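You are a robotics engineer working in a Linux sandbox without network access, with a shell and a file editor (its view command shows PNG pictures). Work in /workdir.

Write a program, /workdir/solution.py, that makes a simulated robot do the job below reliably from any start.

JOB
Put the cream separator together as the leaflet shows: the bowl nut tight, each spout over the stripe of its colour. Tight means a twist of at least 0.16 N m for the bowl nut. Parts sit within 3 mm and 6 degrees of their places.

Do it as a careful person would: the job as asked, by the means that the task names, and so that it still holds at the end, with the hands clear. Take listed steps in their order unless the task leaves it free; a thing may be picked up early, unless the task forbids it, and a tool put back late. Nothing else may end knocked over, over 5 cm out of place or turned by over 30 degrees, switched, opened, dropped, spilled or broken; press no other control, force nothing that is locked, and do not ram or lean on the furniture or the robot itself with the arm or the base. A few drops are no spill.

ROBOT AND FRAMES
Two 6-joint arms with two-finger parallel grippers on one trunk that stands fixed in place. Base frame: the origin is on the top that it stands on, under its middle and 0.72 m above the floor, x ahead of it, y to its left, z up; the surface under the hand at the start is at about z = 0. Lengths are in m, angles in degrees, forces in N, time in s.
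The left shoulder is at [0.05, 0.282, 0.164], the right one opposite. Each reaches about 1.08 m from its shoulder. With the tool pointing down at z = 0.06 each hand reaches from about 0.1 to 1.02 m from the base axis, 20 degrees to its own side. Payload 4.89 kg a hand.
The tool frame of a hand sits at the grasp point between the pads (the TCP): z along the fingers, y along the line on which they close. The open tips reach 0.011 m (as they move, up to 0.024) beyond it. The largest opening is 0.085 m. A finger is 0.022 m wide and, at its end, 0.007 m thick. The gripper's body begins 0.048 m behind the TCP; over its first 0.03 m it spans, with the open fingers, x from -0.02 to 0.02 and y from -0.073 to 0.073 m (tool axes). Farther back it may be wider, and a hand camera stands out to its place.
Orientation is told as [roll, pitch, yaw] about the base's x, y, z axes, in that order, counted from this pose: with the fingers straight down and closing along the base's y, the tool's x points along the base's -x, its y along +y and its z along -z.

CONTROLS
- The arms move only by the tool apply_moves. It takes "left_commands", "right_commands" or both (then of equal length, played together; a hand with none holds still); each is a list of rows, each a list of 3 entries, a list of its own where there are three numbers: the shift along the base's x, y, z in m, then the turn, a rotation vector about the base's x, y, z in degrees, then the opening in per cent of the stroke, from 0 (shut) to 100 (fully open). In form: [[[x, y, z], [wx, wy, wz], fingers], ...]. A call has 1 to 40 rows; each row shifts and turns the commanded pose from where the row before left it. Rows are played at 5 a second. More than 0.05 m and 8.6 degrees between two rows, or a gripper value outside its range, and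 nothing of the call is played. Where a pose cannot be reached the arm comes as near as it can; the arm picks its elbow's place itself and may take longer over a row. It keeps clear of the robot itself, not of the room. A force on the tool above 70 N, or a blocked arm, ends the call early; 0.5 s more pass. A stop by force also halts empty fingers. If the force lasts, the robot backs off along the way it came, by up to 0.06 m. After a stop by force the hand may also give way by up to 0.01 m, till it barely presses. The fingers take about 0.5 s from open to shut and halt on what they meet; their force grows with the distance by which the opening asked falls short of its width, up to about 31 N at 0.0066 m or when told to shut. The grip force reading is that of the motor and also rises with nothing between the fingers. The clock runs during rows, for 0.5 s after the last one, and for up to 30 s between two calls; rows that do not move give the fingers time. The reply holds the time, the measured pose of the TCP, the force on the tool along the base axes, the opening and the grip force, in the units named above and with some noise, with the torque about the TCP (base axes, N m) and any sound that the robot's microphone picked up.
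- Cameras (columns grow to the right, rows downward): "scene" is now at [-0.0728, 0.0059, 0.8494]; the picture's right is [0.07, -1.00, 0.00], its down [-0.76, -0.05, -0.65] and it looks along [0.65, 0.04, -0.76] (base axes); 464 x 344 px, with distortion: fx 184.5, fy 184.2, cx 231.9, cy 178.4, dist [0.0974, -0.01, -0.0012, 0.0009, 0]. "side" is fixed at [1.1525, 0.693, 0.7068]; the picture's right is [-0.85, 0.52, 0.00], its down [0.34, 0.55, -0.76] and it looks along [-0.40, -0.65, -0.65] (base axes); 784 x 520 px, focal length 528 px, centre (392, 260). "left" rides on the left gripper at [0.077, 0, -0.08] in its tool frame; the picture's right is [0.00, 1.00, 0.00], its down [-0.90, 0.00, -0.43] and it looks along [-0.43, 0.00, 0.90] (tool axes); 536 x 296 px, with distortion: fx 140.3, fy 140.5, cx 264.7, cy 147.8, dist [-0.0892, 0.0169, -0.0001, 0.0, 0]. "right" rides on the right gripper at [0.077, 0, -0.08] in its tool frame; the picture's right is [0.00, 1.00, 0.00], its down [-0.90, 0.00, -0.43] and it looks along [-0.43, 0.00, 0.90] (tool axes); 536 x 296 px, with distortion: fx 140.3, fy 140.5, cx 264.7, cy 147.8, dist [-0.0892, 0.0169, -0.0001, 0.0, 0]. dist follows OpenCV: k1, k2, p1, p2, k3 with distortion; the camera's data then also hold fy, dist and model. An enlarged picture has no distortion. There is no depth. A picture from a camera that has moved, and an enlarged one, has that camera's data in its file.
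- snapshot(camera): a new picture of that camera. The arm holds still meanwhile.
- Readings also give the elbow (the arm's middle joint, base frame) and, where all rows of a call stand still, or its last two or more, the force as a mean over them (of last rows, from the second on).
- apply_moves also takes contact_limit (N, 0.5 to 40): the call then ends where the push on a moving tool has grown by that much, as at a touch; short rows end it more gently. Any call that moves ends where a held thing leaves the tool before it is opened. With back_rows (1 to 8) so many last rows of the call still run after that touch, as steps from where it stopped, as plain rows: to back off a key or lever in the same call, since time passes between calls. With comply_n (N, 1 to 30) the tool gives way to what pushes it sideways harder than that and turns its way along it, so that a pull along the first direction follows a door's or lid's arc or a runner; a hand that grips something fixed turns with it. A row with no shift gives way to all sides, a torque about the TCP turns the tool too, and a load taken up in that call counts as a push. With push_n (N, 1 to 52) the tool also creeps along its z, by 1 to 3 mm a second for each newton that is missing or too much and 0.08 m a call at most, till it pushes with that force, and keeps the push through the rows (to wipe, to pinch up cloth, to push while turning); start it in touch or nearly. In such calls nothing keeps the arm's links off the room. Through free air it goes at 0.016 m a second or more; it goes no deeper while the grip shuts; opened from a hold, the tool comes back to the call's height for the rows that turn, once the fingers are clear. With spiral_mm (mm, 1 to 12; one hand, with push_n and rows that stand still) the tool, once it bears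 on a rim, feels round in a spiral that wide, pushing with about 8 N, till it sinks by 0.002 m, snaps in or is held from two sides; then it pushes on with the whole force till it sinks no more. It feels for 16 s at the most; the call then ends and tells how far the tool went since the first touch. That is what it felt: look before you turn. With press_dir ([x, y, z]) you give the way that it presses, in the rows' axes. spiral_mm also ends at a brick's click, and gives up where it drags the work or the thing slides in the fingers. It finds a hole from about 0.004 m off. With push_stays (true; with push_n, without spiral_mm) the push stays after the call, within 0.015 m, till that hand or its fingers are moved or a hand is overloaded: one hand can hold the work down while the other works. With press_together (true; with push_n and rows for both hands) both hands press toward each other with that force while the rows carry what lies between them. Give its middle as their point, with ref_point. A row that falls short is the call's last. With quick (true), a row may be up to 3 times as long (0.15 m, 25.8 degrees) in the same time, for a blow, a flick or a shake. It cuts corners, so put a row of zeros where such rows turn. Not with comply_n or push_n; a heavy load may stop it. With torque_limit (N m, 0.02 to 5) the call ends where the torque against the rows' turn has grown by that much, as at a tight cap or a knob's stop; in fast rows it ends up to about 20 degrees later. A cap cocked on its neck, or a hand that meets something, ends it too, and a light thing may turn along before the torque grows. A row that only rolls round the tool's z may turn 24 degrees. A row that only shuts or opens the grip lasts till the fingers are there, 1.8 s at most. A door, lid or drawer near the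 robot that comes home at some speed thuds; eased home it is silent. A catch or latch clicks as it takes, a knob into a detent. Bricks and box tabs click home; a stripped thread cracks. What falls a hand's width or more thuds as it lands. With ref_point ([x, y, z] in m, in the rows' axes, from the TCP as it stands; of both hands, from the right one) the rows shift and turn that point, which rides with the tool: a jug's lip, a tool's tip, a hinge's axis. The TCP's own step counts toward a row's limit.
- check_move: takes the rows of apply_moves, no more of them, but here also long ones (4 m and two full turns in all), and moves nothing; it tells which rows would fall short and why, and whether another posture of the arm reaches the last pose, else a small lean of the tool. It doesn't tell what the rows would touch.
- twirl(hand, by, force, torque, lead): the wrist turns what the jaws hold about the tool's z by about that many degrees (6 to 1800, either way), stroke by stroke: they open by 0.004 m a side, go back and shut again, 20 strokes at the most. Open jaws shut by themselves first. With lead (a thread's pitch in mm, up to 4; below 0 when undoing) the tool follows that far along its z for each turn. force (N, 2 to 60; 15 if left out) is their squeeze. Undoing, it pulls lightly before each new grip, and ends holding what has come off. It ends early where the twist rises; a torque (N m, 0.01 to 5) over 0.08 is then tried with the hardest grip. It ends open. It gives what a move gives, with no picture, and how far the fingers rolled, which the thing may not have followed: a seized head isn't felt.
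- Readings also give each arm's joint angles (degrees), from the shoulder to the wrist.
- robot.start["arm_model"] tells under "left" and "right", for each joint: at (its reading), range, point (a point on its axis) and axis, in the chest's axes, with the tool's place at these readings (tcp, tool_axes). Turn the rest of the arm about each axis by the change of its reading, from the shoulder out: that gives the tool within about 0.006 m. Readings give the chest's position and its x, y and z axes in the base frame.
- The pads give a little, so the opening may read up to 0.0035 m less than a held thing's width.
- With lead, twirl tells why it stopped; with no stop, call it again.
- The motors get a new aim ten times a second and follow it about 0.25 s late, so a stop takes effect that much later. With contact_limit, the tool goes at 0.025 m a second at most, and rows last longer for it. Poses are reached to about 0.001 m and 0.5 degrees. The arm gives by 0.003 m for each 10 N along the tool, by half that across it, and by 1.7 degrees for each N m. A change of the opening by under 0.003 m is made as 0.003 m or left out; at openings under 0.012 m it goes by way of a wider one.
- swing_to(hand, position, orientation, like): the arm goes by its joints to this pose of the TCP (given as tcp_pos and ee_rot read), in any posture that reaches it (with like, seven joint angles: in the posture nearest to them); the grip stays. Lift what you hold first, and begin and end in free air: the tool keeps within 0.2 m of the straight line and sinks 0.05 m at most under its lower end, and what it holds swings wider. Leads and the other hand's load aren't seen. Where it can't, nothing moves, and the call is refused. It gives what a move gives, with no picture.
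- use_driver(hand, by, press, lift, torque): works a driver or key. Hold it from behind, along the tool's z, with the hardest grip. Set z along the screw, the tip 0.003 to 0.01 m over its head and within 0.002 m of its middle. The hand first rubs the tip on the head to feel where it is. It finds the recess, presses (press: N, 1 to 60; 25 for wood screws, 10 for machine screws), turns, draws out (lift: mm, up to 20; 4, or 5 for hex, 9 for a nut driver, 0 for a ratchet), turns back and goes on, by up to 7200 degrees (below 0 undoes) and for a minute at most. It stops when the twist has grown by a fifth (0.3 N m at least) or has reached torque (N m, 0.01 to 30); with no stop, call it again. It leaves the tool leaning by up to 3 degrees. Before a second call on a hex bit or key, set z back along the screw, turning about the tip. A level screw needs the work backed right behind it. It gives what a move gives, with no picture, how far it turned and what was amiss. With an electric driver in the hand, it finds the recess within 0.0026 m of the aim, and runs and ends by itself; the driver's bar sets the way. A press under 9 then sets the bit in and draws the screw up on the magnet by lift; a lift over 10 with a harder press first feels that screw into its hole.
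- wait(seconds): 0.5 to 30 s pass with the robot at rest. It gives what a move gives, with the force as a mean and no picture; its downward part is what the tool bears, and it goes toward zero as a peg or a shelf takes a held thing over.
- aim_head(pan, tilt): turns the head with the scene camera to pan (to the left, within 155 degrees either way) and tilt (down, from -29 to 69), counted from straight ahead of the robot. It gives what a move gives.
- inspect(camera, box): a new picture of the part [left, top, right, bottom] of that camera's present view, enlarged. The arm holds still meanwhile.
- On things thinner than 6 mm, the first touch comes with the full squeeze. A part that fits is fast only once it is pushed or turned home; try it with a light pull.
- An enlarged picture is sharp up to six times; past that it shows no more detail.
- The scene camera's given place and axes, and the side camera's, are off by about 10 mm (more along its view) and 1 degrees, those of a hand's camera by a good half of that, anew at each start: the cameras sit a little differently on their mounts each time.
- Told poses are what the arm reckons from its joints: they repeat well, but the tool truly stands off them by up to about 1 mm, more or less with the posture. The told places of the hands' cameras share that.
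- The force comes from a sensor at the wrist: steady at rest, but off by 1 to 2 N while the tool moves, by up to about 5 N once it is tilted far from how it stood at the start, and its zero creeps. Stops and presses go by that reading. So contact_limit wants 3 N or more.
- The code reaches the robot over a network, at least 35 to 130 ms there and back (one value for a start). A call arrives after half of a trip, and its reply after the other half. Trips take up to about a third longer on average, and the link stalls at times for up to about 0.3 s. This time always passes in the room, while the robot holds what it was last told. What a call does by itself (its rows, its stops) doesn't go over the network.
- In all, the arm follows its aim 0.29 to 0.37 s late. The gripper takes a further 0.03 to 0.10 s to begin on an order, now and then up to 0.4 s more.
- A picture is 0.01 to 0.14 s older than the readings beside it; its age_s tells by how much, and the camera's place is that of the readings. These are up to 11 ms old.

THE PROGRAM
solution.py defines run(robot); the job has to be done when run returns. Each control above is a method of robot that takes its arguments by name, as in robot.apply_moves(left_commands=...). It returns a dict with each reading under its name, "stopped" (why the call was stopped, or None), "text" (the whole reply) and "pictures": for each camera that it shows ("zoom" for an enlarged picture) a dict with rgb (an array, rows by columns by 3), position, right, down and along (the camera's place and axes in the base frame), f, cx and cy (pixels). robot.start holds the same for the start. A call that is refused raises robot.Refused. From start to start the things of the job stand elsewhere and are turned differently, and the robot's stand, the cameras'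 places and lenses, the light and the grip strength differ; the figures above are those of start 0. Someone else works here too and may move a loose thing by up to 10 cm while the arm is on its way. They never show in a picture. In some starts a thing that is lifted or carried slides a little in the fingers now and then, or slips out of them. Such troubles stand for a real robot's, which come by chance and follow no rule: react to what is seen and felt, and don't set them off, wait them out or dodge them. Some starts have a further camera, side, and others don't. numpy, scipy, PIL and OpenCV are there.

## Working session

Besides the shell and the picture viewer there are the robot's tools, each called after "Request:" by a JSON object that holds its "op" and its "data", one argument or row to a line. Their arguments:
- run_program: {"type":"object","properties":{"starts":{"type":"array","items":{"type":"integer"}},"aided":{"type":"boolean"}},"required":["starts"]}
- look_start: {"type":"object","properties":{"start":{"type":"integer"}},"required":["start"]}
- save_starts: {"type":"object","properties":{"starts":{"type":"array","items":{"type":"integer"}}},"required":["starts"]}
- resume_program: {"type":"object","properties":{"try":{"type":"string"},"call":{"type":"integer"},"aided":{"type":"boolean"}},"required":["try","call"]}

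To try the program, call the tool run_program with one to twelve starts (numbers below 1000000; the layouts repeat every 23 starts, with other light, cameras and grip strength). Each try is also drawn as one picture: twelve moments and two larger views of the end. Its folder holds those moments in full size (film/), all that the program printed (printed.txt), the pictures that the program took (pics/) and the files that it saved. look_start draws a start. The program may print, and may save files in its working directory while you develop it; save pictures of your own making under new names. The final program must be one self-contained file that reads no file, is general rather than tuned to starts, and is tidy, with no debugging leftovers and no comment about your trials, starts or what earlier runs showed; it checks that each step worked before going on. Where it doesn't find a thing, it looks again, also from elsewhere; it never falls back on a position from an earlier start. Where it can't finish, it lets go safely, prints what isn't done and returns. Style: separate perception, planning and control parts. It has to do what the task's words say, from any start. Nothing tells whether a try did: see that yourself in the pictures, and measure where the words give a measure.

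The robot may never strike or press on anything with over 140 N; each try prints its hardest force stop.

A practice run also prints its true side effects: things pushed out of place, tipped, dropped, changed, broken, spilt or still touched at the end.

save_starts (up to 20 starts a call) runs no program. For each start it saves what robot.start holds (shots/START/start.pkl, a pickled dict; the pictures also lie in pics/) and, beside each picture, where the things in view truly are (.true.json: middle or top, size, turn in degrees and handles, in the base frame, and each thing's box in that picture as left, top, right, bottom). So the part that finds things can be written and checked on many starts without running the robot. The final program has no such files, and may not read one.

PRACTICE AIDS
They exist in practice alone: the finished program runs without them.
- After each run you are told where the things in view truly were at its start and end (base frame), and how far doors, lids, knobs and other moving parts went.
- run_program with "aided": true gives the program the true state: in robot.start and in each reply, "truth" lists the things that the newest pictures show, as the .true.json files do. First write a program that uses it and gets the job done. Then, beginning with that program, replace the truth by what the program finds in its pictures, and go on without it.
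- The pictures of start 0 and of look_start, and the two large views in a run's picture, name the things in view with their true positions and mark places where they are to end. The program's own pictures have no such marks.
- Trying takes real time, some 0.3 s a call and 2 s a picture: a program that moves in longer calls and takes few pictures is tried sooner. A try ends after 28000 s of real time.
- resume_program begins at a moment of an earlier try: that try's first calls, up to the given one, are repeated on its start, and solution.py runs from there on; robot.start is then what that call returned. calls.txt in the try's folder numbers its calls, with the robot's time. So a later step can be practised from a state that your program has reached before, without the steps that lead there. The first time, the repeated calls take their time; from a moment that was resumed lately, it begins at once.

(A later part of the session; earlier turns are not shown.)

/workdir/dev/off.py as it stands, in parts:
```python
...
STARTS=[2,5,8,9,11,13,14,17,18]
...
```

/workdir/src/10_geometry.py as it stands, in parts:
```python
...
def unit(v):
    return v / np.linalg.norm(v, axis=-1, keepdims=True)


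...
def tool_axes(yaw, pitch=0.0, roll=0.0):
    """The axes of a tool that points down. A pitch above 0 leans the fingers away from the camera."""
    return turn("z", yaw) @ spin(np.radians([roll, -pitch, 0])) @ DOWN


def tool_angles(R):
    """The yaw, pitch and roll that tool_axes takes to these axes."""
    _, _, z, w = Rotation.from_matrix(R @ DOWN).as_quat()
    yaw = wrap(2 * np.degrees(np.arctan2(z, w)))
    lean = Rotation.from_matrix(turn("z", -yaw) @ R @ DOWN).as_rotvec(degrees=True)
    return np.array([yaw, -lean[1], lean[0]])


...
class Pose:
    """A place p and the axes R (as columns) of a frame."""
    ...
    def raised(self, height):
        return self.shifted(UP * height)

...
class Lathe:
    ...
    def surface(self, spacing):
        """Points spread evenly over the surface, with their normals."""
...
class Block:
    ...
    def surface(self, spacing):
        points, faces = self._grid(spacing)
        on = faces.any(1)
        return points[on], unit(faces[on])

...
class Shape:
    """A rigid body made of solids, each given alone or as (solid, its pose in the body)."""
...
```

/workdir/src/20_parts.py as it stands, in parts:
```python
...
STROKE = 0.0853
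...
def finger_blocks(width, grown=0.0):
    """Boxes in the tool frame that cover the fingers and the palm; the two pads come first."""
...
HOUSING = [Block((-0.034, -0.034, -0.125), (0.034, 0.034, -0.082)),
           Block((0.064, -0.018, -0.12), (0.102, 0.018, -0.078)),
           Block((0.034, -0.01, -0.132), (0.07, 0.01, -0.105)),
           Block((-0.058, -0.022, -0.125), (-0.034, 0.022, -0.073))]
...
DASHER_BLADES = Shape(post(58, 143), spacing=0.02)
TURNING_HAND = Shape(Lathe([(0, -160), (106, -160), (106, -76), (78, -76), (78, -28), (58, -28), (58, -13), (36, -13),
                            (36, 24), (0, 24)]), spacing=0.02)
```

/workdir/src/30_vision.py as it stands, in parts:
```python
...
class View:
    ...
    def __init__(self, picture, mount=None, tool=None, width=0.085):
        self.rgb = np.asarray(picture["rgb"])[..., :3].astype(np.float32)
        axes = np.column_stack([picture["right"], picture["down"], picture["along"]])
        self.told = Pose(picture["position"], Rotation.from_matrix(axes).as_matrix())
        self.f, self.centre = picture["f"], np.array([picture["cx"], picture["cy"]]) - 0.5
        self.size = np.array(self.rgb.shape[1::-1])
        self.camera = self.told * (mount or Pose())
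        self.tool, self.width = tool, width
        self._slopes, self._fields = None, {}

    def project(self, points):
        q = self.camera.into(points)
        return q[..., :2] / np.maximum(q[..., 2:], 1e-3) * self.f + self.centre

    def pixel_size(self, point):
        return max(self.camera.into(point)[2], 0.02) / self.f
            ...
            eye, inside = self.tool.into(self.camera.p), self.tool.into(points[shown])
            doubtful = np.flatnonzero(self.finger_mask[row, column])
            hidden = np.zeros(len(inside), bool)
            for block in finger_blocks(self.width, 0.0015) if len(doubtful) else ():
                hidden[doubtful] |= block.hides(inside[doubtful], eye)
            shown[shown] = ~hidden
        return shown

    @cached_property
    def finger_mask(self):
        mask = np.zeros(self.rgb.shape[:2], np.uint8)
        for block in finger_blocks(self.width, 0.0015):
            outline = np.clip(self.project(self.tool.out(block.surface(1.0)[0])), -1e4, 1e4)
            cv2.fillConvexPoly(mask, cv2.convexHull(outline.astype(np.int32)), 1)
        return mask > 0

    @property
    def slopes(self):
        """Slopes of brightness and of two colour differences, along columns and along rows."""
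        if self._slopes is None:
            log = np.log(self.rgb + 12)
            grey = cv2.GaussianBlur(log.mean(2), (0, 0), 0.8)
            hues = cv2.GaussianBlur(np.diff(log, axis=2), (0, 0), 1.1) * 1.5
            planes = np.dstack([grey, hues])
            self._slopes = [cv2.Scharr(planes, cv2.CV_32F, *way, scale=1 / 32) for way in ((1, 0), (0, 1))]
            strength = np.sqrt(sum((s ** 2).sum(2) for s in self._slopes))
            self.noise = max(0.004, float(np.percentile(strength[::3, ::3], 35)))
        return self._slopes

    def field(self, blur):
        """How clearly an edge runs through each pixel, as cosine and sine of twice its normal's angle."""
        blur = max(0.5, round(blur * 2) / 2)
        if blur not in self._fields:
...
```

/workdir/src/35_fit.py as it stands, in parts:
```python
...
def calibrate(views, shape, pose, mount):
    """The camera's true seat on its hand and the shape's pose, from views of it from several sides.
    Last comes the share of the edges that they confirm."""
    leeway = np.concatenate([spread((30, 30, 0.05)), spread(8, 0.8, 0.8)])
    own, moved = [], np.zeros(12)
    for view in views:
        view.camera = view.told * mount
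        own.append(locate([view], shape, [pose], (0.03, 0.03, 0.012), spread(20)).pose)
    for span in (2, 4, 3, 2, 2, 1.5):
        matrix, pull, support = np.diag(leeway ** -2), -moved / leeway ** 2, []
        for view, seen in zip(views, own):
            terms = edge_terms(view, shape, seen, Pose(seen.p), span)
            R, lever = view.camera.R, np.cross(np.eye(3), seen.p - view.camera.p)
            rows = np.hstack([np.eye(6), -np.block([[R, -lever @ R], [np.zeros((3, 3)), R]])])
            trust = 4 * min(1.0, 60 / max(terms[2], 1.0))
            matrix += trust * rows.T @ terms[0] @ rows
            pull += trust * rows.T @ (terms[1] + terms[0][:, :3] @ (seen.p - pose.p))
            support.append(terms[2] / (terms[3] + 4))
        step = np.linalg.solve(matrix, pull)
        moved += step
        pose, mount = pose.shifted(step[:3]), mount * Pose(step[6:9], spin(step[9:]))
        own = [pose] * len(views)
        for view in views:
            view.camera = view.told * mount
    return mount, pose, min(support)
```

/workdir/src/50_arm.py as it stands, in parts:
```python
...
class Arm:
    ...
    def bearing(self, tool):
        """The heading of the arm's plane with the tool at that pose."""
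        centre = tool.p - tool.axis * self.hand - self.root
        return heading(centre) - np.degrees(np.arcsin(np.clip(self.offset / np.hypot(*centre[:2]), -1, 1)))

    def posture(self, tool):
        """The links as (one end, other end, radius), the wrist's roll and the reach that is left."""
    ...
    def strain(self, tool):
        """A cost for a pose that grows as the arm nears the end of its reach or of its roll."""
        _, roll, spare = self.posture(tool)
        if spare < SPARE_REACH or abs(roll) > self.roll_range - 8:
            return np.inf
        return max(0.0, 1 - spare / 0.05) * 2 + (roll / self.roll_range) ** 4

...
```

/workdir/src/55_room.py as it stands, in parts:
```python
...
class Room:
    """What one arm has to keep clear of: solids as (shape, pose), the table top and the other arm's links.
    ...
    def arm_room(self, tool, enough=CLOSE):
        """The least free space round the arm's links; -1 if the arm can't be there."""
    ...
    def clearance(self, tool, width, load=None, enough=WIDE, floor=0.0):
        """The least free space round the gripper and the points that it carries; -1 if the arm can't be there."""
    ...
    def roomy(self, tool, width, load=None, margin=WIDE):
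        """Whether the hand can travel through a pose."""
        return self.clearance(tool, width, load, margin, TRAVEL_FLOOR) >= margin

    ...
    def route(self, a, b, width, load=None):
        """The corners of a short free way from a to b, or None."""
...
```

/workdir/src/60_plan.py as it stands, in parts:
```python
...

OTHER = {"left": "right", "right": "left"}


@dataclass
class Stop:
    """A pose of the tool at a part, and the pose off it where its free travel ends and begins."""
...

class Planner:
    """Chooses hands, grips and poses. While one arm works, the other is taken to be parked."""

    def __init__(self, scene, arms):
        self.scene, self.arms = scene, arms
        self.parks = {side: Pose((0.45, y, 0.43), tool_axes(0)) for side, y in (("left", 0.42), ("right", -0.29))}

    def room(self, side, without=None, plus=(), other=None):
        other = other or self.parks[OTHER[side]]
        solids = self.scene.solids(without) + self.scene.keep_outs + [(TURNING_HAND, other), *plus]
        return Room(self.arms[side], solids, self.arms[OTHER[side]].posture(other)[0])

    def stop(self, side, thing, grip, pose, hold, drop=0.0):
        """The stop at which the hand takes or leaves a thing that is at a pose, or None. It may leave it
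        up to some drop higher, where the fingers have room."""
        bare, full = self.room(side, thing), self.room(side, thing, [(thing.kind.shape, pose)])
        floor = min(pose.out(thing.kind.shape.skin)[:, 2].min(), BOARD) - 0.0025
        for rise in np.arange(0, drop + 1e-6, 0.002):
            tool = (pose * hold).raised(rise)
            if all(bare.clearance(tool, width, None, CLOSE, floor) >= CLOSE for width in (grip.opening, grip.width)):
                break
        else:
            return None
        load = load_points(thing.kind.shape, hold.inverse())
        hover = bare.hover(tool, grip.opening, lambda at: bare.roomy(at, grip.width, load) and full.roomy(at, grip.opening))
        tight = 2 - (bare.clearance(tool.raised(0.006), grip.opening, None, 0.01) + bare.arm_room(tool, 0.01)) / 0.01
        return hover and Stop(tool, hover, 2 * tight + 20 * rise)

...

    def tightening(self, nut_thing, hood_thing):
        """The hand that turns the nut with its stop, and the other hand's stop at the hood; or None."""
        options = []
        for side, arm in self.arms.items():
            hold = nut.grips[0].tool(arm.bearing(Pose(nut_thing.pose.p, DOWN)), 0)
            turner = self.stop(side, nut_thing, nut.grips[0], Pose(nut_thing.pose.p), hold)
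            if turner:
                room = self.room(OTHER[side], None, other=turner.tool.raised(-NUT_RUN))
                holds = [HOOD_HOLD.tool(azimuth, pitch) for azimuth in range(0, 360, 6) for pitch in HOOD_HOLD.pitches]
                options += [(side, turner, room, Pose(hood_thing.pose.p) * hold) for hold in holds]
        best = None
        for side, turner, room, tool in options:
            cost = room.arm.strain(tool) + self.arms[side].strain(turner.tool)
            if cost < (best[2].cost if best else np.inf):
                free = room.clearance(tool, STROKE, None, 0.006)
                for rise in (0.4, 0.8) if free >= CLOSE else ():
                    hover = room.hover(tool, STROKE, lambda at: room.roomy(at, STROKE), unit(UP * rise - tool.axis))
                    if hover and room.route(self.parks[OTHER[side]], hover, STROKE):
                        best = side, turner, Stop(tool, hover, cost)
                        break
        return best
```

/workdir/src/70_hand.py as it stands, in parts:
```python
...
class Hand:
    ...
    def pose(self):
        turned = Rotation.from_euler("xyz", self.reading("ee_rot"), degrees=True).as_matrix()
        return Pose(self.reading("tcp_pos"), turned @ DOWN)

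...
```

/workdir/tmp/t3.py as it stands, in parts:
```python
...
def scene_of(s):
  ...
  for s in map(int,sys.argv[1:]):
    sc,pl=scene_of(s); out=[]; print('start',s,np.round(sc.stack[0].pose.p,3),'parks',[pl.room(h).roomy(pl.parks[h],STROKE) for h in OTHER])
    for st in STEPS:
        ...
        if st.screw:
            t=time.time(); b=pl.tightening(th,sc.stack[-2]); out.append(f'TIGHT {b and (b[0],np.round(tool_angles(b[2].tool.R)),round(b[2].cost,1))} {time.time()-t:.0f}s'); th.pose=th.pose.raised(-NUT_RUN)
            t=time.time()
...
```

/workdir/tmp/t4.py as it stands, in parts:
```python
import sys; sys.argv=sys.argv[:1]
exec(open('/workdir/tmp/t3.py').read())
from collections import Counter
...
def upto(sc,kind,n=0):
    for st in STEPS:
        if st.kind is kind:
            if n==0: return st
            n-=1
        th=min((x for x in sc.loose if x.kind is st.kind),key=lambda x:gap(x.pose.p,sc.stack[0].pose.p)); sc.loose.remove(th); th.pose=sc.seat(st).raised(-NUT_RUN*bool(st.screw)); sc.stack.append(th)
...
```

```bash
cd /workdir && python3 - <<'E'
p='src/20_parts.py'; s=open(p).read()
s=s.replace('TURNING_HAND = Shape','OPEN_HAND = Shape(*finger_blocks(STROKE), *HOUSING, spacing=0.03)\nTURNING_HAND = Shape')
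open(p,'w').write(s)

p='src/60_plan.py'; s=open(p).read()
a=s.index('class Planner:'); b=s.index('    def stop(')
s=s[:a]+'''class Planner:
    """Chooses hands, grips and poses. While one hand works, the other is taken to be at its stand."""

    def __init__(self, scene, arms, stands=PARKS):
        self.scene, self.arms, self.stands = scene, arms, stands

    def beside(self, side, tool):
        """A planner for the time that one hand stays at a pose."""
        return Planner(self.scene, self.arms, {**self.stands, side: tool})

    def room(self, side, without=None, plus=()):
        other = self.stands[OTHER[side]]
        solids = self.scene.solids(without) + self.scene.keep_outs + [(OPEN_HAND, other), *plus]
        return Room(self.arms[side], solids, self.arms[OTHER[side]].posture(other)[0])

'''+s[b:]
s=s.replace('''OTHER = {"left": "right", "right": "left"}
''','''OTHER = {"left": "right", "right": "left"}
PARKS = {"left": Pose((0.45, 0.42, 0.43), DOWN), "right": Pose((0.45, -0.29, 0.43), DOWN)}
''')
a=s.index('    def tightening(')
s=s[:a]+'''    def tightening(self, nut_thing, hood_thing):
        """The hand that holds the hood, its stop there and the other hand's stop at the nut; or None."""
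        options = []
        for side, arm in self.arms.items():
            nut_hold = nut.grips[0].tool(self.arms[OTHER[side]].bearing(Pose(nut_thing.pose.p, DOWN)), 0)
            lowest = (Pose(nut_thing.pose.p) * nut_hold).raised(-NUT_RUN)
            room = self.beside(OTHER[side], lowest).room(side, None, [(TURNING_HAND, lowest)])
            for azimuth, pitch in product(range(0, 360, 6), HOOD_HOLD.pitches):
                tool = Pose(hood_thing.pose.p) * HOOD_HOLD.tool(azimuth, pitch)
                if arm.strain(tool) < np.inf and room.clearance(tool, STROKE, None, CLOSE) >= CLOSE:
                    options.append((arm.strain(tool) - 100 * room.arm_room(tool, 0.02), side, tool, nut_hold))
        for _, side, tool, nut_hold in sorted(options, key=lambda option: option[0]):
            room, then = self.room(side), self.beside(side, tool)
            ways = (unit(UP - tool.axis * slant) for slant in (0, 0.7))
            hover = next(filter(None, (room.hover(tool, STROKE, lambda at: room.roomy(at, STROKE), way) for way in ways)), None)
            turner = hover and then.stop(OTHER[side], nut_thing, nut.grips[0], Pose(nut_thing.pose.p), nut_hold)
            if turner and room.route(PARKS[side], hover, STROKE) and then.room(OTHER[side]).route(
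                    PARKS[OTHER[side]], turner.hover, nut.grips[0].opening):
                return side, Stop(tool, hover), turner
        return None
'''
open(p,'w').write(s)

p='src/30_vision.py'; s=open(p).read()
s=s.replace('''        self.camera = self.told * (mount or Pose())
        self.tool, self.width = tool, width
        self._slopes, self._fields = None, {}
''','''        self.tool, self.width = tool, width
        self._slopes, self._fields = None, {}
        self.mount(mount or Pose())

    def mount(self, mount):
        """Takes the camera to sit that far off its told place."""
        self.camera, self._mask = self.told * mount, None
''')
s=s.replace('''    @cached_property
    def finger_mask(self):
        mask = np.zeros(self.rgb.shape[:2], np.uint8)
        for block in finger_blocks(self.width, 0.0015):
            outline = np.clip(self.project(self.tool.out(block.surface(1.0)[0])), -1e4, 1e4)
            cv2.fillConvexPoly(mask, cv2.convexHull(outline.astype(np.int32)), 1)
        return mask > 0
''','''    @property
    def finger_mask(self):
        if self._mask is None:
            self._mask = np.zeros(self.rgb.shape[:2], np.uint8)
            for block in finger_blocks(self.width, 0.0015):
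                outline = np.clip(self.project(self.tool.out(block.surface(1.0)[0])), -1e4, 1e4)
                cv2.fillConvexPoly(self._mask, cv2.convexHull(outline.astype(np.int32)), 1)
        return self._mask
''')
open(p,'w').write(s)
p='src/35_fit.py'; s=open(p).read()
s=s.replace('view.camera = view.told * mount','view.mount(mount)')
open(p,'w').write(s)

p='tmp/t3.py'; s=open(p).read()
s=s.replace("pl.parks[h]","PARKS[h]").replace("np.round(tool_angles(b[2].tool.R)),round(b[2].cost,1))","np.round(tool_angles(b[1].tool.R)),np.round(b[1].hover.p-b[1].tool.p,2))")
open(p,'w').write(s)
E
cat > tmp/t5.py <<'E'
exec(open('/workdir/tmp/t4.py').read())
for s in STARTS:
    sc,pl=scene_of(s); st=upto(sc,milk_spout); nt=sc.stack[-1]; nt.pose=nt.pose.raised(NUT_RUN); t=time.time(); b=pl.tightening(nt,sc.stack[-2])
    print(s,b and (b[0],np.round(tool_angles(b[1].tool.R)),np.round(b[1].hover.p-b[1].tool.p,2),np.round(b[2].hover.p-b[2].tool.p,2),round(pl.room(b[0]).arm_room(b[1].tool,.03),3)),round(time.time()-t,1))
    sc,pl=scene_of(s); o=[]
    for side,y in (("right", -0.30), ("right", -0.12), ("left", 0.06), ("left", 0.33)):
        for x,z,p in ((.64,.34,5),(.84,.3,20)): o.append(int(pl.room(side).roomy(Pose((x,y,z),tool_axes(0,p)),STROKE)))
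    o.append([int(pl.room('right').roomy(t,STROKE)) for t in (Pose((.34,-.15,.38),tool_axes(-100,12)),Pose((.62,-.28,.38),tool_axes(165,15)))])
    print('    ',o)
E
python3 tmp/t5.py
```

```text
2 ('left', array([-30.,  75.,  -0.]), array([0.  , 0.  , 0.07]), array([0.  , 0.  , 0.03]), np.float64(0.026)) 0.3
     [1, 1, 1, 1, 1, 1, 1, 1, [1, 1]]
5 ('left', array([-24.,  75.,   0.]), array([0.  , 0.  , 0.07]), array([0.  , 0.  , 0.03]), np.float64(0.027)) 0.3
     [1, 1, 1, 1, 1, 1, 1, 1, [1, 1]]
8 ('left', array([-24.,  75.,   0.]), array([0.  , 0.  , 0.07]), array([0.  , 0.  , 0.03]), np.float64(0.027)) 0.3
     [1, 1, 1, 1, 1, 1, 1, 1, [1, 1]]
9 ('left', array([-30.,  75.,  -0.]), array([0.  , 0.  , 0.07]), array([0.  , 0.  , 0.03]), np.float64(0.019)) 0.3
     [1, 1, 1, 1, 1, 1, 1, 1, [1, 1]]
11 ('left', array([-30.,  75.,  -0.]), array([0.  , 0.  , 0.07]), array([0.  , 0.  , 0.03]), np.float64(0.027)) 0.3
     [1, 1, 1, 1, 1, 1, 1, 1, [1, 1]]
13 ('left', array([-24.,  75.,   0.]), array([0.  , 0.  , 0.07]), array([0.  , 0.  , 0.03]), np.float64(0.027)) 0.4
     [1, 1, 1, 1, 1, 1, 1, 1, [1, 1]]
14 ('right', array([108.,  75.,  -0.]), array([0.  , 0.  , 0.07]), array([0.  , 0.  , 0.03]), np.float64(0.011)) 0.3
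     [1, 1, 1, 1, 1, 1, 1, 1, [1, 1]]
17 ('left', array([-30.,  75.,  -0.]), array([0.  , 0.  , 0.07]), array([0.  , 0.  , 0.03]), np.float64(0.027)) 0.3
     [1, 1, 1, 1, 1, 1, 1, 1, [1, 1]]
18 ('left', array([-24.,  79.,   0.]), array([0.  , 0.  , 0.08]), array([0.  , 0.  , 0.03]), np.float64(0.008)) 0.5
     [1, 1, 1, 1, 1, 1, 1, 1, [1, 1]]
```

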